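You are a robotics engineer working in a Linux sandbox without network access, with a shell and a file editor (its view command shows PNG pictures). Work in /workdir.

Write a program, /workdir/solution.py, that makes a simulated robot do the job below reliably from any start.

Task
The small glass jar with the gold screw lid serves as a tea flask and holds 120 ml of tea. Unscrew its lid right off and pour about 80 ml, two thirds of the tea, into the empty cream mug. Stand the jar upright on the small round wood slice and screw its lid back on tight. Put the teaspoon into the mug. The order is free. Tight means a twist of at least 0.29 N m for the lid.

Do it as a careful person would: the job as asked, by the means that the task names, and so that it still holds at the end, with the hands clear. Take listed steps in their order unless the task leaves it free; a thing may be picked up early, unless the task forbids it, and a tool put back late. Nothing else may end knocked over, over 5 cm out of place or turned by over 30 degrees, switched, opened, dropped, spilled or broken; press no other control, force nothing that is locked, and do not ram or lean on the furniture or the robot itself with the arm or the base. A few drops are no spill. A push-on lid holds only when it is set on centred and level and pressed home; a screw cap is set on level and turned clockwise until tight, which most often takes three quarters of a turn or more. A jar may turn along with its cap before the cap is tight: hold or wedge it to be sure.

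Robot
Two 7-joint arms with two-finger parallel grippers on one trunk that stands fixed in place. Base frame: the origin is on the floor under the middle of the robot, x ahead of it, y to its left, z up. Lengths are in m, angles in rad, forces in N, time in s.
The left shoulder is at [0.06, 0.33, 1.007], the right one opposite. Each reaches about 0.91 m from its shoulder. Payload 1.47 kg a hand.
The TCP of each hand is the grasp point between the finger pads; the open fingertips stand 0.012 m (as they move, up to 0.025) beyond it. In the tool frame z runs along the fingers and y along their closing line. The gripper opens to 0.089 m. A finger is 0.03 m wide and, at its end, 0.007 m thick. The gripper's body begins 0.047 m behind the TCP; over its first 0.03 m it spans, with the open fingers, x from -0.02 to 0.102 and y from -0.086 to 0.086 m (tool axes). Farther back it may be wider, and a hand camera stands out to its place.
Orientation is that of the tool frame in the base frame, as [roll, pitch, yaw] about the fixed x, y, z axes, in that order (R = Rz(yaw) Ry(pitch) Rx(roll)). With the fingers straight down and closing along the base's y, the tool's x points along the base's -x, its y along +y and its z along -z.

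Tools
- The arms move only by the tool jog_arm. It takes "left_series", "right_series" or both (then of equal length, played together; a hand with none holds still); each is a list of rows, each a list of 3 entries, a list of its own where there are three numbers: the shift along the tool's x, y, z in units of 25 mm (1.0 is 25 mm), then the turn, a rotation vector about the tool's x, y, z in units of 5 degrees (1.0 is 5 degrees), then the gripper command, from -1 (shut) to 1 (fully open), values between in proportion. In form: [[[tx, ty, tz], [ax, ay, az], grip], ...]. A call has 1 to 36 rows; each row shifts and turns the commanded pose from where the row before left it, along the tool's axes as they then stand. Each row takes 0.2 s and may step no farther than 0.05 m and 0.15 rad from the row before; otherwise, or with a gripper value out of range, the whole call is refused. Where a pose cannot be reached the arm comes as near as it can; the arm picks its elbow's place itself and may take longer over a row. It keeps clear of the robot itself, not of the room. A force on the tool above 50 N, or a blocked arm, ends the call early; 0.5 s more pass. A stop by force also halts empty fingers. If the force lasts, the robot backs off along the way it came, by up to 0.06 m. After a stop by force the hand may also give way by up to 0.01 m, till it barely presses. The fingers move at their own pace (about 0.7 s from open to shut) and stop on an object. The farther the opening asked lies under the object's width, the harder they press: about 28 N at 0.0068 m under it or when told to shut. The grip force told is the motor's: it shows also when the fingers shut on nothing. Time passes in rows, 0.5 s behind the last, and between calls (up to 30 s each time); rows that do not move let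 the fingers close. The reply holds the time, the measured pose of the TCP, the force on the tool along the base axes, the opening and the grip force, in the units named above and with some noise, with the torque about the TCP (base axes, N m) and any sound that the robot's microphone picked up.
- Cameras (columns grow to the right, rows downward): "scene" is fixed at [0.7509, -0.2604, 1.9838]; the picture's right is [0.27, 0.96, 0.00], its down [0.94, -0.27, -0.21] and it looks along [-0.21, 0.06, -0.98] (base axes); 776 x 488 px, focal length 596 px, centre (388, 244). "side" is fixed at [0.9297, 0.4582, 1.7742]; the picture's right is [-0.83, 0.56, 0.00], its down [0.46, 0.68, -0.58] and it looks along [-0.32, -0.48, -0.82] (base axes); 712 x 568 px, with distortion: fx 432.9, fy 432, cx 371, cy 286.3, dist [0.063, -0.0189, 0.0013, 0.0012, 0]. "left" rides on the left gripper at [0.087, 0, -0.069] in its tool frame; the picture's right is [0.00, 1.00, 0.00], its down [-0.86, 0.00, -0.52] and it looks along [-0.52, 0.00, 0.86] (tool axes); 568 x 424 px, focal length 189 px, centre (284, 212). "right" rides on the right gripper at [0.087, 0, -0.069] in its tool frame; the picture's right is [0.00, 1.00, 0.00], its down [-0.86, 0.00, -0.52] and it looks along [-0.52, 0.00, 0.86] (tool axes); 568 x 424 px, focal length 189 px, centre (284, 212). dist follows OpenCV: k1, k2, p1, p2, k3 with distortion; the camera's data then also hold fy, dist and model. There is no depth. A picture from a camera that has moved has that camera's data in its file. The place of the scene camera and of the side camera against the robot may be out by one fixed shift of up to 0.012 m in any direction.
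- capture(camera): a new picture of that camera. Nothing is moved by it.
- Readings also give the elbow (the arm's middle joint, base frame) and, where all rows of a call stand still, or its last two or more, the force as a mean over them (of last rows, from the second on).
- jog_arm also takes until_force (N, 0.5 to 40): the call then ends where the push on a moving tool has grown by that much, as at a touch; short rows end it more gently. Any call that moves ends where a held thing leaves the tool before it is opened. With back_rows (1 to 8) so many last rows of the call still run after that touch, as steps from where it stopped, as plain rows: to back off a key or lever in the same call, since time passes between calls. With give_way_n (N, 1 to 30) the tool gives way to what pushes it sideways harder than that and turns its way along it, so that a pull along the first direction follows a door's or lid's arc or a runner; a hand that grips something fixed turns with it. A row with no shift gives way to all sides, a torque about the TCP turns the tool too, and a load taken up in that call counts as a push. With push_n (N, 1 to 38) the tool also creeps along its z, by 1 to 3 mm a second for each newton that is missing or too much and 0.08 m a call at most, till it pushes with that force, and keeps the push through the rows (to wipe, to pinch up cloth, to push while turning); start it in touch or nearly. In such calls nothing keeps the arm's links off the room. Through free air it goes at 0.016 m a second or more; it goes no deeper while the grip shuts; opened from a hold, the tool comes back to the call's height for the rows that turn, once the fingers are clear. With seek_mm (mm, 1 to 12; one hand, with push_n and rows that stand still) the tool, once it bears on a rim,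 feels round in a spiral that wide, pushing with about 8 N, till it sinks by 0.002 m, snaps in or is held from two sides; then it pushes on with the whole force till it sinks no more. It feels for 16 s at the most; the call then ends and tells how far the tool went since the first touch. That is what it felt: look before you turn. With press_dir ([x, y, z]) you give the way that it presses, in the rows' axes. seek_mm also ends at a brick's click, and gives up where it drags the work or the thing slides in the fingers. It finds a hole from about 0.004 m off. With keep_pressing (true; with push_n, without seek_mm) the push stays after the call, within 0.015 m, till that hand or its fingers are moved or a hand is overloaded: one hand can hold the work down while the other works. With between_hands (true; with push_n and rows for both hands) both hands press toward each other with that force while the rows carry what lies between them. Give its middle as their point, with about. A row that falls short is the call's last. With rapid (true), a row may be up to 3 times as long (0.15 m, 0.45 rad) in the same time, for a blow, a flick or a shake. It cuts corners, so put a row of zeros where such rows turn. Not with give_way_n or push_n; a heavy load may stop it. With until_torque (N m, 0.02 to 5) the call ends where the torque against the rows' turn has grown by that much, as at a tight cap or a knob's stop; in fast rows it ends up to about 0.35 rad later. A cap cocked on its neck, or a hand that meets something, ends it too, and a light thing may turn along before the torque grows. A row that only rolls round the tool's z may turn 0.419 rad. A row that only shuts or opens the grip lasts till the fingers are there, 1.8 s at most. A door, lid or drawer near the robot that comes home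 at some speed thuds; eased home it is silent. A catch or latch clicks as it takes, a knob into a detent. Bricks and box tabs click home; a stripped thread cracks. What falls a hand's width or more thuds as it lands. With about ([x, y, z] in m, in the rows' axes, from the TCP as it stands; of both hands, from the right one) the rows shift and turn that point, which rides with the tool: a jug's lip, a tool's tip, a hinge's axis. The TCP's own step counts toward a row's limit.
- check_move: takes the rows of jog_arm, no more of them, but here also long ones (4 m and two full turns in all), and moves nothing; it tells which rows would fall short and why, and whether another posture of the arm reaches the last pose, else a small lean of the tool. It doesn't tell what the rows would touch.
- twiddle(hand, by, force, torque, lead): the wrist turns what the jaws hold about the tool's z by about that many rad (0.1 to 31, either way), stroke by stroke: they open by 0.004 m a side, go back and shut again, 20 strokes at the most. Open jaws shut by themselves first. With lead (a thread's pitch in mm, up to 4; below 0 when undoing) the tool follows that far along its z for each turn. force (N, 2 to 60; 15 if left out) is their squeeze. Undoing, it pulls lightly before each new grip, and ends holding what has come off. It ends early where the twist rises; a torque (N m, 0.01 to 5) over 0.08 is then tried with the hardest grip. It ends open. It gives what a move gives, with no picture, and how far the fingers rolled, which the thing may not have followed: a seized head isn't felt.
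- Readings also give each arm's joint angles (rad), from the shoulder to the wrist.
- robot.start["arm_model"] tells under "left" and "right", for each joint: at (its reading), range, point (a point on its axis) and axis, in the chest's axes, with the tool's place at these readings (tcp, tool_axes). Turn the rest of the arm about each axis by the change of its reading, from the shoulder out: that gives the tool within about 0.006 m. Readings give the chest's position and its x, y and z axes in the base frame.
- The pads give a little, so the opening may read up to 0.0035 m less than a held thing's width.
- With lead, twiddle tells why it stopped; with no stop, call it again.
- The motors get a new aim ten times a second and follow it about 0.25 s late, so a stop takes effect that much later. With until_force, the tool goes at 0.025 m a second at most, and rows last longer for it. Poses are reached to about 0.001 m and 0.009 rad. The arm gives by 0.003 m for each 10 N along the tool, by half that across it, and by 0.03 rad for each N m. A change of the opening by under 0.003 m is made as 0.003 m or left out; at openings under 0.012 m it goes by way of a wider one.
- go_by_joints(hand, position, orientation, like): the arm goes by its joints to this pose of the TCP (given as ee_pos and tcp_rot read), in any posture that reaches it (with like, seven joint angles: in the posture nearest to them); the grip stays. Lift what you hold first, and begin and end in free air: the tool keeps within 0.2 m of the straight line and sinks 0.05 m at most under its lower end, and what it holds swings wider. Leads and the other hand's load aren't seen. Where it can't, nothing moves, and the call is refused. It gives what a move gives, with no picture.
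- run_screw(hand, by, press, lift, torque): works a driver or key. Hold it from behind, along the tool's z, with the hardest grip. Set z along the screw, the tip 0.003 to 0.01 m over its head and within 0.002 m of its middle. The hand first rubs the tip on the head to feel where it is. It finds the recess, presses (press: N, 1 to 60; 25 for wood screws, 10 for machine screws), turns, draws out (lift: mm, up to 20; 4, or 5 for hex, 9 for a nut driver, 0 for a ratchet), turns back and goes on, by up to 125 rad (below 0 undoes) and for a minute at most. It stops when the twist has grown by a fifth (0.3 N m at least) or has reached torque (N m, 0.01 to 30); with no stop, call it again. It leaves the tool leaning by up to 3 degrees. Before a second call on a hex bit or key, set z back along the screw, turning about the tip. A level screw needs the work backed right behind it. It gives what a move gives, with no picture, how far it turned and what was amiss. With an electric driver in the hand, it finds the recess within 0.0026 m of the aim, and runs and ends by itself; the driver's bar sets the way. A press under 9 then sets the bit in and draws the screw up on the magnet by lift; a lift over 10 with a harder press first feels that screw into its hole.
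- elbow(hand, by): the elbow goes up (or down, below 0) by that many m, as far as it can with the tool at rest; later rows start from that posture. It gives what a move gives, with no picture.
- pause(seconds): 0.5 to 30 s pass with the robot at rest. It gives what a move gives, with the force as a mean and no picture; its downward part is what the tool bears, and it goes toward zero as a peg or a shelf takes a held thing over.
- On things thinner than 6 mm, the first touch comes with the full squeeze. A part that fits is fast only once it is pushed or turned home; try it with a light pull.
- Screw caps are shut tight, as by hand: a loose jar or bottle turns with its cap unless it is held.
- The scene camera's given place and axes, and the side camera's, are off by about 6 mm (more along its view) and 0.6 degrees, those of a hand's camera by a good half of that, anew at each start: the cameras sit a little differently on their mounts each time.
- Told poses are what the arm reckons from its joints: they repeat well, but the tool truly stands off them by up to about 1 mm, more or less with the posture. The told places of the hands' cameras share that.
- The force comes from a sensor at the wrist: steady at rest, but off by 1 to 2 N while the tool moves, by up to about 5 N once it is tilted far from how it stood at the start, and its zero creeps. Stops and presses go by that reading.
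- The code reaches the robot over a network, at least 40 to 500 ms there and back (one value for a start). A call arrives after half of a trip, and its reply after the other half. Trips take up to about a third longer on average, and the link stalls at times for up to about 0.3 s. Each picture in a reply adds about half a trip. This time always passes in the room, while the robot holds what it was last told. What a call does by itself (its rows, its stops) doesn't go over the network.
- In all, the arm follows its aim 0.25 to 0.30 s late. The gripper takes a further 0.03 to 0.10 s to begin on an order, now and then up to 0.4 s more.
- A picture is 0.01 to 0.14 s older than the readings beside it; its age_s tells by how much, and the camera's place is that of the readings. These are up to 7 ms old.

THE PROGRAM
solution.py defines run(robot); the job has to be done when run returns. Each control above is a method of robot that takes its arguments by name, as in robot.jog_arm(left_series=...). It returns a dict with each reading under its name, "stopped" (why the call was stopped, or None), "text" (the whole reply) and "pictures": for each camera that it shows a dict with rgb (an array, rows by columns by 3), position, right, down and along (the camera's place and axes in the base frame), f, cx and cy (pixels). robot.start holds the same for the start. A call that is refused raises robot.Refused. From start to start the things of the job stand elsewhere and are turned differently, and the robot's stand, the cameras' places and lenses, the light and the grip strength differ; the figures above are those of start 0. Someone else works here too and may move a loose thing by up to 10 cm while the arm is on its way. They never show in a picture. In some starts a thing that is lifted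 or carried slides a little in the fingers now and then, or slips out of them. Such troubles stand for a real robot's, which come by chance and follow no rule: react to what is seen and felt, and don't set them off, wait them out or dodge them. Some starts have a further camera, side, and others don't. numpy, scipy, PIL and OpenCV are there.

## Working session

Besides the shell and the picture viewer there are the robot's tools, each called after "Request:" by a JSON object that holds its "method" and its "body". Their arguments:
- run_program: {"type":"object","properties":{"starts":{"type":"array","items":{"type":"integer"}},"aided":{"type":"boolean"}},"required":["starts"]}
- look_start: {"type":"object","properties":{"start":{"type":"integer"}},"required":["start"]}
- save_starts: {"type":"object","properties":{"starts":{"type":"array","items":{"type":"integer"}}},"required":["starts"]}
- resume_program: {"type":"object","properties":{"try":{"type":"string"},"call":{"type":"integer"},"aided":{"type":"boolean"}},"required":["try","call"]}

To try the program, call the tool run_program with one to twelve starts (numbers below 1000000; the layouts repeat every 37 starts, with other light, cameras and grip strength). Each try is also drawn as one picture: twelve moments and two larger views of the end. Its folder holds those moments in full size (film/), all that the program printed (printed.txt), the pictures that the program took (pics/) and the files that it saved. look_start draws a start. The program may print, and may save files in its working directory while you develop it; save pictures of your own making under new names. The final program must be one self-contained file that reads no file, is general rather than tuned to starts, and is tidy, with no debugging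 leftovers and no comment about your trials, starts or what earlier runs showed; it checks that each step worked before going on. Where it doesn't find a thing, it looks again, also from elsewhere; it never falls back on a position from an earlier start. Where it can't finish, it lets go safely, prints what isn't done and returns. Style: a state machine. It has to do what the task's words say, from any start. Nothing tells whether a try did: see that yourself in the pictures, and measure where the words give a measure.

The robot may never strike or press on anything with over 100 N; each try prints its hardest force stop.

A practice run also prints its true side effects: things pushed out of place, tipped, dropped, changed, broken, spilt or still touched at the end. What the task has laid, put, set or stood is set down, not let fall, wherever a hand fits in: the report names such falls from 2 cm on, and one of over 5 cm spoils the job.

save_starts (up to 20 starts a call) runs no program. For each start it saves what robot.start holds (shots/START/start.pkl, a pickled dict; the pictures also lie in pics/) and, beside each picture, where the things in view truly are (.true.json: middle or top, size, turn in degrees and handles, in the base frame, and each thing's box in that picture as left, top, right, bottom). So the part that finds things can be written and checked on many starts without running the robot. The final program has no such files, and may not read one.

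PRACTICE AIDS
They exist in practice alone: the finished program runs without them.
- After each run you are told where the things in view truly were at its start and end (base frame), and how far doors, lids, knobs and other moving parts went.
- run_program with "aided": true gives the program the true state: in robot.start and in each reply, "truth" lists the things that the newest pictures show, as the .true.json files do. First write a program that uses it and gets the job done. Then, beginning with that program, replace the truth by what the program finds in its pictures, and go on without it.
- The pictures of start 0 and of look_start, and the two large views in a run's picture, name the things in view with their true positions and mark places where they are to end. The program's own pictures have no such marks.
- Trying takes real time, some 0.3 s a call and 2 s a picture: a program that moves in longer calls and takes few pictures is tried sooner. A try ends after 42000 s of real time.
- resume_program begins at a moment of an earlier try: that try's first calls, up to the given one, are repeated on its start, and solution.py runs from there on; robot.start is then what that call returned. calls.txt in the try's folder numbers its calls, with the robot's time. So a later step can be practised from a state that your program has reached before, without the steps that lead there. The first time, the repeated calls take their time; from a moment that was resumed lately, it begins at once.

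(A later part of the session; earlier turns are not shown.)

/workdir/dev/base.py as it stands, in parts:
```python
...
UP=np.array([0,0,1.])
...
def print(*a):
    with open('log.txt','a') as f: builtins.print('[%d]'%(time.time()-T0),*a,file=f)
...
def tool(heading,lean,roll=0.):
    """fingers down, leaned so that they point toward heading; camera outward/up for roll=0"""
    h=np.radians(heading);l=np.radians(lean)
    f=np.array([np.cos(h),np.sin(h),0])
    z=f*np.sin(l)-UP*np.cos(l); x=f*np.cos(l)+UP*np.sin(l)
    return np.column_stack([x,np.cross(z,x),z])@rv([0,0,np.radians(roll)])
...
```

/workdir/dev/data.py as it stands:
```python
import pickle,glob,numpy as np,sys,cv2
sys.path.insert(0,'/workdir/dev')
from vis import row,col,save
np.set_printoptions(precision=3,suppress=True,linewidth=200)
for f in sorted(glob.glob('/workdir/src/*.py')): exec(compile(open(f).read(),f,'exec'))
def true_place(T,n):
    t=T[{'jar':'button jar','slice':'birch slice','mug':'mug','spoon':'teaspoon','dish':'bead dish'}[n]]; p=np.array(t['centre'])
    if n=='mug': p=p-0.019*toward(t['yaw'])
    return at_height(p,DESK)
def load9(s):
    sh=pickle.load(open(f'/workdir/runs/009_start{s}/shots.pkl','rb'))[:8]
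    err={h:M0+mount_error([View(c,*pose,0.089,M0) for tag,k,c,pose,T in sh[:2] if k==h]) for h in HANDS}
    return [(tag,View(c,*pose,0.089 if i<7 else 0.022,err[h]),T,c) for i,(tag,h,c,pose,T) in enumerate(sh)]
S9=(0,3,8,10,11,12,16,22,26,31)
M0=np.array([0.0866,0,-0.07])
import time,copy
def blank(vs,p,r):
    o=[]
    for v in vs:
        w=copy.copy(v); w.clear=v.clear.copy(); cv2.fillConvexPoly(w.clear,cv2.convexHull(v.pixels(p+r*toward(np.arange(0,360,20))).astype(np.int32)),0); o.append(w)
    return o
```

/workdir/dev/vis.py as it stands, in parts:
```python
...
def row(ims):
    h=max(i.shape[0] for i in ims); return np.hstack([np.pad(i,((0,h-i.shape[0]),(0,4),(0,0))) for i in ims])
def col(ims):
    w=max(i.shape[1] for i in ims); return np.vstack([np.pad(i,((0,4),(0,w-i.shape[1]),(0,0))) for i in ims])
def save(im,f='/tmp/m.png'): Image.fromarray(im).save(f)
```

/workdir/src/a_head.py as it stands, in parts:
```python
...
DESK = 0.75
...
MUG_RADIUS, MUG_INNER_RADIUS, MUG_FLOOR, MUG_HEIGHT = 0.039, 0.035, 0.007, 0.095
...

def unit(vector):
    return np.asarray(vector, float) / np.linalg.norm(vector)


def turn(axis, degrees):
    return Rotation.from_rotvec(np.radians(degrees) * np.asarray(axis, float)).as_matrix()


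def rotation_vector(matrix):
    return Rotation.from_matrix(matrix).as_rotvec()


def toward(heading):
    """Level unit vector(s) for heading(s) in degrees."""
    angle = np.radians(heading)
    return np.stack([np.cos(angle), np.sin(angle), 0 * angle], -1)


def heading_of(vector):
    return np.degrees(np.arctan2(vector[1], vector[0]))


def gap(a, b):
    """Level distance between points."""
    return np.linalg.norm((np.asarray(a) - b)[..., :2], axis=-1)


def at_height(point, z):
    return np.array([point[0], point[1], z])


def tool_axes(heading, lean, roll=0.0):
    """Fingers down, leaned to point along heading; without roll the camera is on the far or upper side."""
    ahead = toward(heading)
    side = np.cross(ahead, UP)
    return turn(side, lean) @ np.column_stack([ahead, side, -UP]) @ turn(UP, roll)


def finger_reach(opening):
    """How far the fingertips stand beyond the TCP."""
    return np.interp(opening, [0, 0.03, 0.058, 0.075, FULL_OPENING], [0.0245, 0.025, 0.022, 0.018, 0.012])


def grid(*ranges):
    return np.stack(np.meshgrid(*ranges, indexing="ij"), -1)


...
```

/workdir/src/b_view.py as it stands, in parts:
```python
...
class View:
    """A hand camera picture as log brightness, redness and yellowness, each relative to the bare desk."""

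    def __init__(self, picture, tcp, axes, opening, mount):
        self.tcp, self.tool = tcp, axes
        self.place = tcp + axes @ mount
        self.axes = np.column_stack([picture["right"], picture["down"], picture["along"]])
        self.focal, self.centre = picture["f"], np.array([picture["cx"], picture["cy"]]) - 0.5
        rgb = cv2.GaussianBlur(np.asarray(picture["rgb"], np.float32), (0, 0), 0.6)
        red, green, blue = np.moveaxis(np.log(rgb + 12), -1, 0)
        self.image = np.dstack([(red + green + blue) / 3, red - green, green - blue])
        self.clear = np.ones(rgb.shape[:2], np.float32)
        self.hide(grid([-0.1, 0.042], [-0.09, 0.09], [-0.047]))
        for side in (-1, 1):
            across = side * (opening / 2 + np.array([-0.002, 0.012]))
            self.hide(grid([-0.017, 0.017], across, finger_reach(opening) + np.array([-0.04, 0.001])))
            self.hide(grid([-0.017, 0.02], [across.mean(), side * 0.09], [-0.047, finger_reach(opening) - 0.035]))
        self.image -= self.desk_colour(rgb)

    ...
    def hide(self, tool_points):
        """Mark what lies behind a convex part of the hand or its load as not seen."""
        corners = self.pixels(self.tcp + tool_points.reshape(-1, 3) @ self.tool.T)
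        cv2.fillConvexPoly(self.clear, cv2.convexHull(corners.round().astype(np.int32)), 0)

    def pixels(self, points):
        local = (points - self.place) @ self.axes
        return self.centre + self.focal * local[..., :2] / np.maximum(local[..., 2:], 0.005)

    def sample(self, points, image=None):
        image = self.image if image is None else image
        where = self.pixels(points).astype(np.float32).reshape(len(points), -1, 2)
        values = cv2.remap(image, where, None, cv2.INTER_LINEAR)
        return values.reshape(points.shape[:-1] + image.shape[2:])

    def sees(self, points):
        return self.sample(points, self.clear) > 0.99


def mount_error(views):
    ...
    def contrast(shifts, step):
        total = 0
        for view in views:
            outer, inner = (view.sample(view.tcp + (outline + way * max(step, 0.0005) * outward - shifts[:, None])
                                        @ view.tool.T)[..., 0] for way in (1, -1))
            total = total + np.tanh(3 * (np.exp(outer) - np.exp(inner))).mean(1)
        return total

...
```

View /tmp/m.png

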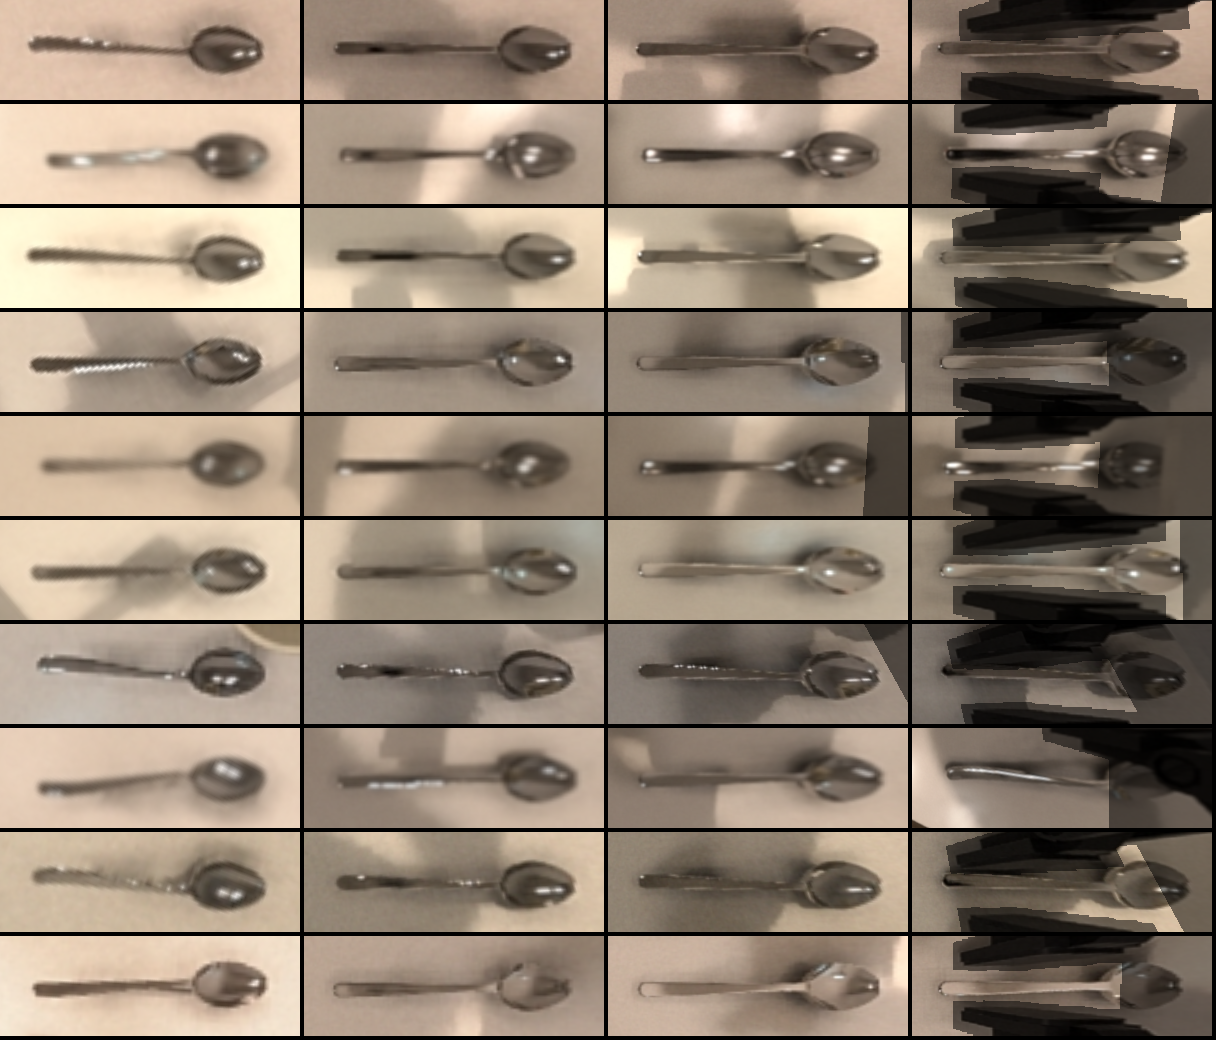

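```bash
cd /workdir; cat > src/c_find.py <<'E'
# ---------------------------------------------------------------- finding things on the desk

Top = namedtuple("Top", "radius height redness yellowness")
ROUND_TOPS = {"jar": Top(0.0285, LID_TOP, (-0.05, 0.30), (0.30, 0.65)),
              "lid": Top(0.0285, LID_HEIGHT, (-0.05, 0.30), (0.30, 0.65)),
              "slice": Top(0.0285, SLICE_HEIGHT, (0.04, 0.22), (0.14, 0.28)),
              "mug": Top(0.036, MUG_HEIGHT, (-0.01, 0.13), (0.08, 0.23))}
LEAST_FIT = {"jar": 0.5, "lid": 0.6, "slice": 0.7, "mug": 0.58, "spoon": 0.5}


def patch(centre, half, step, z=0.0):
    """Level grid of points round centre."""
    reach = [np.arange(-int(h / step), int(h / step) + 1) * step for h in np.broadcast_to(half, 2)]
    return grid(centre[0] + reach[0], centre[1] + reach[1], [z])[:, :, 0]


def spread(values, kernel):
    """Weighted sum of a map under a kernel, at every place."""
    return cv2.filter2D(np.float32(values), -1, np.float32(kernel), borderType=cv2.BORDER_CONSTANT)


def ramp(values, low, high):
    return np.clip((values - low) / (high - low), 0, 1)


def within(values, limits):
    return ramp(np.minimum(values - limits[0], limits[1] - values), -0.05, 0)


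def blend(views, points, features):
    """Maps of features over a level grid, merged from the views with the nearest counting most, and what is seen."""
    total, weights = 0, 0
    for view in views:
        weight = cv2.erode(np.float32(view.sees(points)), np.ones((3, 3)))
        weight = weight * (0.3 / np.linalg.norm(points - view.place, axis=-1)) ** 6
        total, weights = total + weight * np.array(features(view.sample(points))), weights + weight
    return (*(total / (weights + 1e-9)), weights > 0)


def edge_field(layers, step):
    """Squared slopes as complex numbers; their angle is twice that of the edge's normal."""
    slope_x, slope_y = np.gradient(layers, step, axis=(0, 1))
    return ((slope_x + 1j * slope_y) ** 2).sum(-1)


def peak(fit, points):
    index = np.unravel_index(np.argmax(fit), fit.shape)
    return fit[index], at_height(points[index], DESK)


def match_round(views, top, centre, half, step):
    """How well (0 to 1) and where a round top of the right size and tint fits the views best."""
    def features(image):
        edges = edge_field(image * [1, 2, 3], step)
        return edges / (np.abs(edges) + 12 ** 2), image[..., 1], image[..., 2]

    points = patch(centre, np.add(half, top.radius + 0.005), step, DESK + top.height)
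    edges, redness, yellowness, seen = blend(views, points, features)
    offsets = patch([0, 0], top.radius + 0.005, step) @ [1, 1j, 0]
    band = np.exp(-((np.abs(offsets) - top.radius) / max(step, 0.0015)) ** 2)
    fit = 0
    for order in (1, 2):
        found = np.abs(edges) * np.exp(order * 1j * np.angle(edges))
        wanted = band * np.exp(order * 2j * np.angle(offsets))
        fit = fit + (spread(found.real, wanted.real) + spread(found.imag, wanted.imag)) / 2
    fit /= np.maximum(spread(seen, band), 0.55 * band.sum())
    inside = np.abs(np.abs(offsets) - top.radius + 0.007) < 0.004
    for tint, limits in ((redness, top.redness), (yellowness, top.yellowness)):
        fit *= within(spread(tint.real, inside) / (spread(seen, inside) + 0.1), limits)
    return peak(fit, points)


def match_spoon(views, centre, half, step, headings):
    """How well, where and at which heading (toward the bowl) bright metal has the teaspoon's shape."""
    def features(image):
        light = image[..., 0]
        detail = np.abs(light - cv2.GaussianBlur(light, (0, 0), 0.003 / step))
        detail = ramp(cv2.GaussianBlur(detail, (0, 0), 0.0015 / step), 0.02, 0.09)
        tinted = ramp(np.abs(image[..., 1:]).sum(-1), 0.15, 0.25)
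        return detail * (1 - tinted), np.maximum(detail, tinted)

    points = patch(centre, np.add(half, 0.09), step, DESK + 0.009)
    metal, busy, seen = blend(views, points, features)
    offsets = patch([0, 0], 0.09, step)
    fits = []
    for heading in headings:
        along, across = offsets @ toward(heading), np.abs(offsets @ toward(heading + 90))
        off_bowl = (np.hypot((along - 0.048) / 0.022, across / 0.0145) - 1) * 0.0145
        off_handle = np.maximum(across - 0.003 + 0.02 * along, np.abs(along + 0.023) - 0.047)
        flank = np.abs(np.minimum(off_bowl, off_handle) - 0.011) < 0.005
        bowl, handle, clutter = (spread(values, part) / part.sum() for values, part in
                                 ((metal, off_bowl < 0), (metal, off_handle < 0), (busy + 0.3 * ~seen, flank)))
        fits.append((*peak(np.sqrt(np.maximum(bowl * handle, 0)) - clutter, points), heading))
    return max(fits, key=lambda fit: fit[0])


E
cat > /tmp/c3.py <<'E'
exec(open('/workdir/dev/data.py').read())
for s in S9:
    V=load9(s); sv=[v for tag,v,T,c in V[:2]]; T=V[1][2]; o=[]; t0=time.time()
    for n,i in(('jar',2),('slice',3),('mug',4)):
        tp=true_place(T,n); L=ROUND_TOPS[n]
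        f,p=match_round(sv,L,[0.72,0],[0.24,0.62],0.002); f2,p2=match_round(blank(sv,tp+UP*L.height,0.045),L,[0.72,0],[0.24,0.62],0.002)
        g,q=match_round([V[i][1]],L,p,0.13,0.002); g2,q=match_round([V[i][1]],L,q,0.008,0.0007)
        o.append('%s %s %.2f(%.2f) %s %.2f'%(n,((p-tp)[:2]*1000).round(),f,f2,((q-true_place(V[i][2],n))[:2]*1000).round(1),g))
    print(s,' | '.join(o),round(time.time()-t0,1)); t0=time.time()
    tp=true_place(T,'spoon'); H=np.arange(0,360,6)
    f,p,a=match_spoon(sv,[0.72,0],[0.24,0.62],0.002,H); t1=time.time()-t0; f2,p2,a2=match_spoon(blank(sv,tp,0.08),[0.72,0],[0.24,0.62],0.002,H)
    o=['   spoon %s %d %.2f(%.2f)'%(((p-tp)[:2]*1000).round(),(a-T['teaspoon']['yaw']+180)%360-180,f,f2)]
    for i in(5,6):
        g,q,b=match_spoon([V[i][1]],p,0.11,0.002,H); g2,q,b=match_spoon([V[i][1]],q,0.006,0.001,b+np.arange(-6,7,1.5)); T=V[i][2]; e=q-true_place(T,'spoon')
        o.append('%.1f %.1f %d %.2f %.2f'%(e@toward(b)*1000,e@toward(b+90)*1000,(b-T['teaspoon']['yaw']+180)%360-180,g,g2))
    print(' | '.join(o),round(t1,1))
E
python3 /tmp/c3.py
```

```text
0 jar [-5. -2.] 0.73(-0.00) [-1.7 -1.3] 0.89 | slice [-4. -1.] 0.90(0.54) [-3.4 -3. ] 0.86 | mug [-3. -3.] 0.86(0.46) [-2.4 -0.8] 0.72 1.2
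   spoon [-2. -2.] -1 0.93(0.45) | -0.3 1.0 -1 0.86 0.86 | -1.9 -0.6 -1 0.79 0.79 1.9
3 jar [-0.  2.] 0.72(0.19) [0.7 2. ] 0.92 | slice [-0.  3.] 0.94(0.51) [1.4 2.3] 0.91 | mug [1. 4.] 0.88(0.48) [-1.   1.7] 0.75 1.3
   spoon [-1.  0.] 5 0.56(0.40) | 0.0 -1.0 -1 0.85 0.85 | -2.0 0.1 0 0.87 0.89 1.9
8 jar [-5.  0.] 0.76(0.18) [-0.3  0.7] 0.88 | slice [-2.  1.] 0.92(0.31) [-1.3  1. ] 0.92 | mug [-2. -1.] 0.92(0.45) [-2.1  0.2] 0.85 1.2
   spoon [-1. -3.] -4 0.85(0.37) | 0.6 1.3 -1 0.83 0.85 | -2.2 0.2 -1 0.76 0.79 1.9
10 jar [2. 1.] 0.90(0.05) [-0.  -0.3] 0.83 | slice [1. 2.] 0.89(0.54) [-1.  2.] 0.92 | mug [-2.  3.] 0.86(0.50) [-0.4  0.6] 0.74 1.2
   spoon [-1.  1.] 1 0.86(0.44) | -0.3 -1.4 0 0.75 0.75 | -3.6 0.3 2 0.65 0.66 1.8
11 jar [-6. -1.] 0.84(0.00) [-0.7 -0.3] 0.91 | slice [-2. -3.] 0.91(0.59) [ 0.7 -1.7] 0.96 | mug [-1. -2.] 0.87(0.46) [-0.3 -0. ] 0.76 1.2
   spoon [ 2. -1.] 1 0.53(0.36) | -2.9 0.6 1 0.76 0.76 | -9.0 0.9 1 0.76 0.77 1.8
12 jar [-2.  2.] 0.80(0.00) [0.  0.7] 0.92 | slice [-2.  2.] 0.94(0.54) [-0.7  0.7] 0.88 | mug [-3.  2.] 0.92(0.53) [-1.5  0. ] 0.75 1.3
   spoon [-2.  0.] -2 0.75(0.45) | -0.1 -1.4 1 0.74 0.78 | 1.6 1.3 1 0.65 0.68 1.9
16 jar [-3. -1.] 0.66(0.04) [-0.3  0.3] 0.93 | slice [-1. -1.] 0.95(0.43) [-0.3 -0.3] 0.95 | mug [-2. -0.] 0.89(0.36) [-1.2  0.7] 0.75 1.2
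   spoon [-3. -1.] -2 0.81(0.44) | -1.0 1.0 0 0.87 0.88 | -4.0 -0.0 -2 0.72 0.74 2.0
22 jar [-0. -1.] 0.67(0.34) [-0. -1.] 0.91 | slice [-0.  0.] 0.95(0.36) [-0.7 -0.7] 0.95 | mug [-0.  2.] 0.92(0.42) [-0.9 -0.7] 0.81 1.3
   spoon [-1. -1.] 2 0.73(0.47) | 0.9 -0.5 2 0.77 0.78 | 1.7 -1.0 2 0.77 0.78 2.0
26 jar [-2. -1.] 0.76(0.04) [ 0.7 -0.3] 0.88 | slice [ 0. -1.] 0.92(0.49) [0.  0.4] 0.90 | mug [ 1. -1.] 0.77(0.34) [ 0.9 -2.1] 0.70 1.3
   spoon [ 1. -2.] -3 0.67(0.41) | -0.3 -0.9 -1 0.85 0.85 | -2.6 -1.2 -1 0.66 0.67 1.9
31 jar [-1.  1.] 0.71(0.10) [-0.3  1. ] 0.91 | slice [-1.  2.] 0.92(0.59) [-1.   0.7] 0.93 | mug [-0. -2.] 0.84(0.35) [-1.  -0.1] 0.78 1.2
   spoon [-1.  1.] 2 0.81(0.40) | -3.1 -1.8 -1 0.63 0.67 | -3.0 -0.8 -1 0.64 0.66 2.0
```

```bash
cd /workdir; cut -c1-230 runs/008_start2/log.txt | grep -v TRUE | tail -32; grep -n -i -E "screw|undo|turn" runs/005_start2/log.txt runs/006_start2/log.txt runs/005_start2/printed.txt 2>/dev/null | cut -d: -f3- | cut -c1-170 | head -40
```

```text
[26] pre0 t 19.0 left [0.6025, -0.1169, 0.9602] [-3.141, -1.044, -0.688] F [0.3, 0.1, 0.6] T [0.04, 0.08, -0.05] w 0.0887 0.1 q [0.66, 0.478, 0.047, 2.009, 0.058, -0.391, -0.066]
[30] pre t 20.8 left [0.6182, -0.1294, 0.9598] [-0.005, -1.449, 2.456] F [0.6, -0.2, 0.3] T [0.01, 0.01, -0.03] w 0.0887 0.0 q [0.677, 0.965, 0.014, 1.735, -0.009, -1.251, -0.009]
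[37] held t 24.2 left [0.6801, -0.1803, 0.9599] [-0.007, -1.447, 2.457] F [0.2, 0.3, 0.1] T [0.0, -0.03, -0.08] w 0.0653 27.6 q [0.677, 1.178, 0.017, 1.279, -0.012, -1.011, -0.01]
[52] lid gripped t 33.1 right [0.6799, -0.1798, 1.0286] [-3.141, -0.002, -2.466] F [-0.1, 0.0, 0.3] T [0.0, -0.01, 0.0] w 0.0571 28.0 q [0.396, 0.654, -0.29, 0.965, 0.173, 1.545, 2.625]
[62] undone t 37.8 right [0.6801, -0.1802, 1.0315] [-3.14, -0.003, 2.946] F [0.1, 0.1, 1.8] T [-0.05, -0.01, -0.01] w 0.0571 27.5 q [-0.04, 0.698, 0.536, 0.935, -0.335, 1.585, -2.562]
[66] pull t 39.9 right [0.6803, -0.1799, 1.0557] [-3.138, -0.004, 2.943] F [0.3, -0.2, -0.3] T [0.04, 0.03, -0.01] w 0.0571 27.9 q [0.005, 0.738, 0.524, 0.789, -0.346, 1.684, -2.574]
[72] away t 42.6 right [0.6503, -0.3699, 1.0578] [3.14, -0.002, 2.944] F [-0.2, 0.0, -0.3] T [0.01, -0.03, 0.0] w 0.0571 28.2 q [-0.461, 0.476, 0.574, 1.213, -0.251, 1.522, -2.871]
[106] over t 47.9 left [0.7301, 0.1477, 0.9432] [3.138, -1.254, -0.267] F [-0.1, 0.5, -2.7] T [-0.04, -0.03, -0.06] w 0.0653 28.1 q [0.333, 0.613, -0.093, 2.056, -0.04, -0.782, 0.077]
[118] 48 t 50.1 left [0.7355, 0.1458, 0.8845] [3.137, -0.857, -0.262] F [0.2, -0.1, -1.9] T [0.01, 0.06, -0.01] w 0.0653 28.1 q [0.272, 0.574, -0.028, 1.953, -0.106, -0.243, 0.105]
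[173] 70 t 53.1 left [0.7319, 0.1463, 0.8831] [3.138, -0.472, -0.267] F [-0.1, 0.0, -2.2] T [0.0, 0.0, 0.0] w 0.0653 27.7 q [0.197, 0.571, 0.079, 1.686, -0.084, 0.415, 0.054]
[245] 76 t 56.2 left [0.7326, 0.1472, 0.8853] [3.138, -0.367, -0.265] F [0.1, 0.2, -2.0] T [-0.02, 0.01, -0.02] w 0.0653 27.9 q [0.195, 0.613, 0.086, 1.557, -0.072, 0.609, 0.042]
[251] {'name': 'mug', 'centre': [0.807, 0.108, 0.797], 'size': [0.116, 0.078, 0.095], 'yaw': -83.0, 'tilt': 0, 'foot_top_z': [0.75, 0.845], 'handles': [[0.813, 0.055, 0.805]]}
[301] back t 59.7 left [0.7302, 0.148, 0.9432] [-3.138, -1.25, -0.272] F [0.1, 0.2, -2.0] T [-0.02, -0.02, -0.03] w 0.0653 27.6 q [0.375, 0.613, -0.148, 2.056, -0.059, -0.775, 0.117]
[329] back t 65.1 left [0.6801, -0.1796, 0.9595] [0.01, -1.448, 2.44] F [0.3, 0.1, -1.9] T [0.0, -0.01, -0.04] w 0.0653 28.3 q [0.682, 1.178, 0.007, 1.281, -0.007, -1.011, -0.002]
[342] STOP stopped in row 15 (right hand): the force on the tool changed by as much as was asked; the commanded pose now lies on the row's line, as far along as the tool got
[342]   off right [-0.0004  0.0006  0.0061] 0.002
[342] seated t 71.6 right [0.6796, -0.1794, 1.0301] [3.141, -0.002, 2.944] F [0.1, 0.6, 1.9] T [-0.09, 0.03, 0.01] w 0.0571 27.7 q [-0.061, 0.698, 0.571, 0.951, -0.354, 1.576, -2.55]
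[351] screw t 75.2 right [0.6804, -0.1797, 1.0263] [3.142, 0.005, -0.988] F [-1.0, 1.7, 3.7] T [0.06, 0.01, 0.04] w 0.0571 28.2 q [0.271, 0.641, -0.061, 0.972, 0.042, 1.531, 1.206]
[351] None
[365] screw t 82.3 right [0.6802, -0.1802, 1.0261] [3.138, 0.003, -1.805] F [0.2, 1.0, 1.0] T [-0.02, -0.02, -0.01] w 0.0571 28.1 q [0.34, 0.644, -0.19, 0.977, 0.119, 1.532, 1.988]
[365] stopped in row 21 (right hand): the torque grew by the amount asked; the commanded pose is now the measured one
[386]   off left [ 0.0002  0.0024 -0.0034] 0.025
[394]   off left [ 0.0033  0.0009 -0.0035] 0.022
[399]   off left [ 0.0068 -0.0014 -0.0036] 0.027
[401] end t 97.9 left [0.744, 0.1439, 0.9114] [3.14, -0.609, -0.292] F [0.0, 0.2, 0.0] T [-0.03, -0.01, -0.03] w 0.0887 0.0 q [-0.26, 0.63, 0.59, 1.695, -0.737, 0.361, 0.463]
[401] {'name': 'mug', 'centre': [0.807, 0.108, 0.797], 'size': [0.116, 0.078, 0.095], 'yaw': -83.0, 'tilt': 0, 'foot_top_z': [0.75, 0.845], 'handles': [[0.813, 0.055, 0.805]]}
turn 148 t 38.9 right [0.6405, -0.15, 1.0376] [3.14, 0.004, -2.298] F [0.7, 0.9, -0.3] T [0.05, -0.03, -0.46] w 0.0571 27.8 q [0.501, 0.497, -0.3, 1.19, 0.147, 1.473, 2.5
turn 145 t 39.8 right [0.64, -0.1504, 1.0377] [3.14, 0.005, -2.245] F [1.2, 1.2, -0.3] T [0.03, 0.0, -0.54] w 0.0571 27.4 q [0.496, 0.492, -0.291, 1.196, 0.143, 1.47, 2.4
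turn 142 t 40.7 right [0.6406, -0.15, 1.0376] [3.138, 0.003, -2.192] F [0.4, 1.3, -0.1] T [0.02, -0.04, -0.54] w 0.0571 27.6 q [0.49, 0.497, -0.284, 1.187, 0.14, 1.475, 2
turn 139 t 41.5 right [0.6406, -0.15, 1.0377] [3.138, 0.004, -2.141] F [0.3, 1.0, 0.0] T [0.02, 0.01, -0.46] w 0.0571 27.7 q [0.485, 0.497, -0.276, 1.185, 0.136, 1.475, 2
turn 136 t 42.4 right [0.6402, -0.1502, 1.0379] [3.14, 0.004, -2.084] F [0.7, 0.9, -0.1] T [0.0, 0.0, -0.4] w 0.0571 27.0 q [0.48, 0.494, -0.269, 1.189, 0.131, 1.473, 2.3
turn 133 t 43.2 right [0.6403, -0.15, 1.0378] [3.14, 0.004, -2.034] F [0.6, 0.8, 0.2] T [0.01, 0.02, -0.32] w 0.0571 27.2 q [0.475, 0.494, -0.26, 1.189, 0.127, 1.473, 2.2
turn 120 t 44.3 right [0.6403, -0.1497, 1.038] [-3.14, 0.002, -1.791] F [-0.1, 0.3, 0.6] T [0.1, 0.11, -0.06] w 0.0571 27.7 q [0.454, 0.489, -0.225, 1.19, 0.105, 1.47, 2.
turn 90 t 46.2 right [0.6402, -0.1498, 1.0384] [3.14, 0.002, -1.269] F [-0.5, 0.3, 0.2] T [0.01, -0.02, -0.05] w 0.0571 27.5 q [0.398, 0.489, -0.147, 1.182, 0.072, 1.477,
turn 60 t 47.8 right [0.6399, -0.1497, 1.0385] [3.14, 0.002, -0.745] F [-0.2, 0.0, 0.9] T [-0.02, 0.02, -0.05] w 0.0571 28.0 q [0.347, 0.487, -0.068, 1.182, 0.033, 1.477,
turn 30 t 49.5 right [0.6399, -0.1499, 1.0384] [3.14, 0.003, -0.22] F [-0.7, 0.5, 2.2] T [-0.06, 0.0, -0.05] w 0.0571 27.6 q [0.295, 0.487, 0.009, 1.182, -0.003, 1.477, 0
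turn 0 t 51.1 right [0.6398, -0.15, 1.0388] [-3.141, 0.002, 0.304] F [-0.4, -0.1, 2.6] T [0.0, 0.03, -0.07] w 0.0571 27.5 q [0.243, 0.485, 0.086, 1.183, -0.042, 1.477, 0.
turn -30 t 53.0 right [0.6397, -0.1505, 1.0391] [-3.141, 0.002, 0.825] F [-0.2, 0.3, 2.3] T [-0.07, 0.02, -0.06] w 0.0571 28.2 q [0.192, 0.487, 0.162, 1.185, -0.077, 1.47
turn -60 t 54.6 right [0.6399, -0.1506, 1.0393] [3.14, 0.0, 1.349] F [-0.1, -0.1, 3.0] T [0.0, 0.01, -0.06] w 0.0571 28.0 q [0.14, 0.49, 0.239, 1.187, -0.113, 1.477, -0.9
turn -90 t 56.3 right [0.6401, -0.1506, 1.0392] [3.14, 0.0, 1.874] F [-0.5, 0.1, 4.2] T [-0.03, 0.03, -0.07] w 0.0571 27.7 q [0.087, 0.497, 0.318, 1.187, -0.152, 1.478, -
turn -120 t 58.0 right [0.6401, -0.1505, 1.0397] [3.14, 0.001, 2.393] F [-0.2, -0.2, 4.3] T [-0.03, 0.04, -0.06] w 0.0571 27.5 q [0.035, 0.506, 0.396, 1.185, -0.19, 1.482
turn -150 t 59.6 right [0.6398, -0.1501, 1.0399] [3.14, 0.003, 2.922] F [0.3, 0.1, 3.5] T [0.0, 0.05, -0.01] w 0.0571 27.3 q [-0.017, 0.518, 0.478, 1.185, -0.23, 1.487, -
screw 0 t 125.9 right [0.6402, -0.1494, 1.0376] [3.14, 0.003, 2.483] F [-1.0, -0.3, 5.2] T [0.07, -0.02, 0.04] w 0.0571 28.6 q [0.03, 0.51, 0.41, 1.189, -0.199, 1.478, -2
screw 1 t 127.5 right [0.6403, -0.1498, 1.0379] [3.136, 0.0, 2.049] F [-0.8, -0.3, 4.6] T [0.0, 0.01, 0.05] w 0.0571 28.1 q [0.068, 0.499, 0.344, 1.194, -0.162, 1.47, -1.
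screw 2 t 129.2 right [0.64, -0.1501, 1.0373] [3.135, -0.002, 1.615] F [-0.6, 0.2, 4.4] T [0.0, 0.0, 0.05] w 0.0571 27.7 q [0.112, 0.489, 0.279, 1.203, -0.131, 1.463, -1.
screw 3 t 130.8 right [0.6405, -0.15, 1.0378] [3.14, -0.003, 1.171] F [-1.7, -0.1, 4.4] T [-0.04, -0.28, 0.06] w 0.0571 27.5 q [0.155, 0.489, 0.213, 1.19, -0.099, 1.468, 
screw 4 t 132.5 right [0.6398, -0.1501, 1.0373] [3.138, -0.002, 0.74] F [-0.9, 0.1, 4.5] T [0.03, -0.08, 0.05] w 0.0571 27.9 q [0.201, 0.482, 0.15, 1.199, -0.072, 1.463, 
screw 5 t 134.1 right [0.6401, -0.1499, 1.0371] [3.138, -0.004, 0.304] F [-1.3, 0.2, 4.9] T [0.02, -0.06, 0.04] w 0.0571 27.5 q [0.244, 0.482, 0.086, 1.196, -0.044, 1.463
screw 6 t 135.8 right [0.6401, -0.1498, 1.0365] [-3.138, -0.003, -0.138] F [-0.7, -0.2, 4.3] T [-0.21, -0.13, 0.05] w 0.0571 27.7 q [0.284, 0.478, 0.023, 1.203, -0.009, 1
screw 7 t 137.5 right [0.64, -0.15, 1.0365] [-3.136, -0.002, -0.569] F [-0.3, -0.2, 4.8] T [-0.01, 0.01, 0.02] w 0.0571 28.5 q [0.326, 0.476, -0.038, 1.203, 0.021, 1.457,
screw 8 t 139.1 right [0.6395, -0.1499, 1.036] [-3.138, -0.002, -1.002] F [-0.3, 0.3, 4.8] T [-0.02, 0.04, 0.05] w 0.0571 27.6 q [0.372, 0.478, -0.103, 1.204, 0.045, 1.45
screw 9 t 140.8 right [0.6398, -0.1497, 1.036] [-3.138, 0.0, -1.435] F [0.5, -0.5, 4.4] T [-0.07, 0.01, 0.21] w 0.0571 27.6 q [0.414, 0.483, -0.166, 1.201, 0.077, 1.459, 
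screw 10 t 143.0 right [0.639, -0.15, 1.0356] [-3.138, 0.002, -1.845] F [0.8, -0.1, 1.3] T [0.03, 0.03, 0.05] w 0.0571 28.0 q [0.456, 0.482, -0.223, 1.21, 0.105, 1.457, 2
```

```bash
cd /workdir; python3 - <<'E'
s=open('src/a_head.py').read()
s=s.replace('''def unit(vector):''','''class Pose(namedtuple("Pose", "place axes")):
    def moved(self, shift):
        return Pose(self.place + shift, self.axes)

    def raised_to(self, z):
        return Pose(at_height(self.place, z), self.axes)

    def points(self, local):
        return self.place + np.asarray(local) @ self.axes.T

    def inverse(self):
        return Pose(-self.axes.T @ self.place, self.axes.T)

    def __matmul__(self, other):
        return Pose(self.points(other.place), self.axes @ other.axes)

    def way_to(self, other):
        """Shift and rotation vector, in base axes, that lead to another pose."""
        return other.place - self.place, Rotation.from_matrix(other.axes @ self.axes.T).as_rotvec()


def unit(vector):''')
s=s.replace('''def rotation_vector(matrix):
    return Rotation.from_matrix(matrix).as_rotvec()


''','')
s=s.replace('''def grid(*ranges):''','''def hand_points(opening):
    """Points that outline the gripper and its camera, in tool axes."""
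    tip, pad, knuckle = finger_reach(opening), opening / 2, 0.06 + 0.3 * opening
    points = [grid(np.linspace(-0.04, 0.04, 5), np.linspace(-0.05, 0.05, 5), [-0.055, -0.1]).reshape(-1, 3),
              grid([-0.058, 0.06, 0.085, 0.112], [-0.025, 0, 0.025], [-0.065, -0.1]).reshape(-1, 3)]
    depths = [-0.05, tip - 0.048, tip - 0.036, tip - 0.012, tip]
    for z in np.linspace(-0.05, tip, 14):
        half_width = np.interp(z, depths, [0.02, 0.02, 0.016, 0.016, 0.015])
        outer = np.interp(z, depths, [knuckle, pad + 0.032, pad + 0.015, pad + 0.012, pad + 0.007])
        across = np.linspace(pad, outer, 5)
        points.append(grid([-half_width, 0, half_width], np.r_[across, -across], [z]).reshape(-1, 3))
    return np.vstack(points)


def clearance(points, foot, radius, height, hollow=0.0):
    """Least distance from points to an upright cylinder or tube that stands on the desk."""
    distance = gap(points, foot)
    aside = np.maximum(distance - radius, hollow - distance)
    return np.hypot(np.maximum(aside, 0), np.maximum(points[..., 2] - DESK - height, 0)).min()


def steps_along(start, poses, step, step_angle):
    """Poses in even steps on straight lines through the given ones."""
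    for pose in poses:
        shift, rotation = start.way_to(pose)
        count = int(max(np.linalg.norm(shift) / step, np.linalg.norm(rotation) / step_angle)) + 1
        for share in np.arange(1, count + 1) / count:
            yield Pose(start.place + share * shift, Rotation.from_rotvec(share * rotation).as_matrix() @ start.axes)
        start = pose


def grid(*ranges):''')
s=s.replace('''def heading_of(vector):''','''def wrapped(degrees):
    return (degrees + 180) % 360 - 180


def heading_of(vector):''')
s=s.replace('''def tool_axes(heading, lean, roll=0.0):
    """Fingers down, leaned to point along heading; without roll the camera is on the far or upper side."""
    ahead = toward(heading)
    side = np.cross(ahead, UP)
    return turn(side, lean) @ np.column_stack([ahead, side, -UP]) @ turn(UP, roll)''','''def tool_axes(heading, lean=0.0):
    """Fingers down, then leaned to point along heading, with the camera on the far or upper side."""
    ahead = toward(heading)
    side = np.cross(ahead, UP)
    return turn(side, lean) @ np.column_stack([ahead, side, -UP])''')
open('src/a_head.py','w').write(s)
s=open('src/b_view.py').read()
s=s.replace('''picture, tcp, axes, opening, mount):
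        self.tcp, self.tool = tcp, axes
        self.place = tcp + axes @ mount''','''picture, tool, opening, mount):
        self.tool, self.place = tool, tool.points(mount)''')
s=s.replace("self.pixels(self.tcp + tool_points.reshape(-1, 3) @ self.tool.T)","self.pixels(self.tool.points(tool_points.reshape(-1, 3)))")
s=s.replace('''            outer, inner = (view.sample(view.tcp + (outline + way * max(step, 0.0005) * outward - shifts[:, None])
                                        @ view.tool.T)[..., 0] for way in (1, -1))
            total = total + np.tanh(3 * (np.exp(outer) - np.exp(inner))).mean(1)''','''            outer, inner = (view.sample(view.tool.points(outline + way * outward - shifts[:, None]))[..., 0]
                            for way in max(step, 0.0005) * np.array([1, -1]))
            total = total + np.tanh(3 * (np.exp(outer) - np.exp(inner))).mean(1)''')
open('src/b_view.py','w').write(s)
s=open('dev/data.py').read()
s=s.replace("View(c,*pose,","View(c,Pose(*pose),")
open('dev/data.py','w').write(s)
s=open('src/c_find.py').read()
s+='''def handle_heading(views, mug):
    """Direction in which a narrow cream bar stands off the mug."""
    headings = np.arange(0, 360, 5)
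    bars = mug + UP * (MUG_HEIGHT - 0.015) + toward(headings)[:, None] * np.linspace(0.046, 0.068, 8)[:, None]
    aside = toward(headings + 90)[:, None] * 0.013
    score = 0
    for view in views:
        middle, left, right = (view.sample(bars + way * aside)[..., 2] for way in (0, 1, -1))
        seen = view.sees(bars + aside) & view.sees(bars - aside)
        score = score + (seen * np.tanh(15 * (middle - np.maximum(left, right))).clip(0)).sum(1)
    return headings[np.argmax(score)]


def bare_desk(views):
    """Points on the desk, and how far from each the desk is seen to be bare."""
    def features(image):
        light = image[..., 0]
        rough = np.abs(light - cv2.GaussianBlur(light, (0, 0), 1.5)) > 0.15
        return [rough | (np.abs(image[..., 1:]).sum(-1) > 0.17) | (light < -1.2)]

    step = 0.005
    points = patch(WORK_CENTRE, WORK_HALF, step, DESK)
    covered, seen = blend(views, points, features)
    free = np.pad(seen & (covered < 0.5), 1).astype(np.uint8)
    return points.reshape(-1, 3), step * cv2.distanceTransform(free, cv2.DIST_L2, 5)[1:-1, 1:-1].ravel()


'''
s=s.replace('LEAST_FIT =','WORK_CENTRE, WORK_HALF = np.array([0.72, 0.0]), np.array([0.24, 0.64])\nLEAST_FIT =')
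open('src/c_find.py','w').write(s)
E
cat > /tmp/c5.py <<'E'
exec(open('/workdir/dev/data.py').read())
ims=[]
for s in S9:
    V=load9(s); sv=[v for tag,v,T,c in V[:2]]; T=V[1][2]; m=true_place(T,'mug')
    print(s,[wrapped(handle_heading(vs,m)-T['mug']['yaw']) for vs in (sv,[V[4][1]],sv+[V[4][1]])])
    P,d=bare_desk(sv); P=patch(WORK_CENTRE,WORK_HALF,0.005,DESK); d=d.reshape(P.shape[:2])
    im=np.where((P[...,1]>0)[...,None],sv[0].sample(P,V[0][3]['rgb']),sv[1].sample(P,V[1][3]['rgb'])); im[d>0.05]=im[d>0.05]*[0.6,1,0.6]; im[d==0]=im[d==0]*[0.5,0.5,1]
    ims.append(cv2.resize(im[::-1,::-1],None,fx=2,fy=2))
save(col([row(ims[i:i+2]) for i in range(0,10,2)]))
E
python3 /tmp/c5.py
```

```text
0 [np.float64(9.0), np.float64(-1.0), np.float64(4.0)]
3 [np.float64(0.0), np.float64(0.0), np.float64(0.0)]
8 [np.float64(113.0), np.float64(3.0), np.float64(3.0)]
10 [np.float64(-4.0), np.float64(1.0), np.float64(-4.0)]
11 [np.float64(3.0), np.float64(-2.0), np.float64(3.0)]
12 [np.float64(1.0), np.float64(1.0), np.float64(1.0)]
16 [np.float64(-13.0), np.float64(2.0), np.float64(2.0)]
22 [np.float64(3.0), np.float64(-2.0), np.float64(3.0)]
26 [np.float64(-2.0), np.float64(3.0), np.float64(-2.0)]
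31 [np.float64(-104.0), np.float64(1.0), np.float64(1.0)]
```

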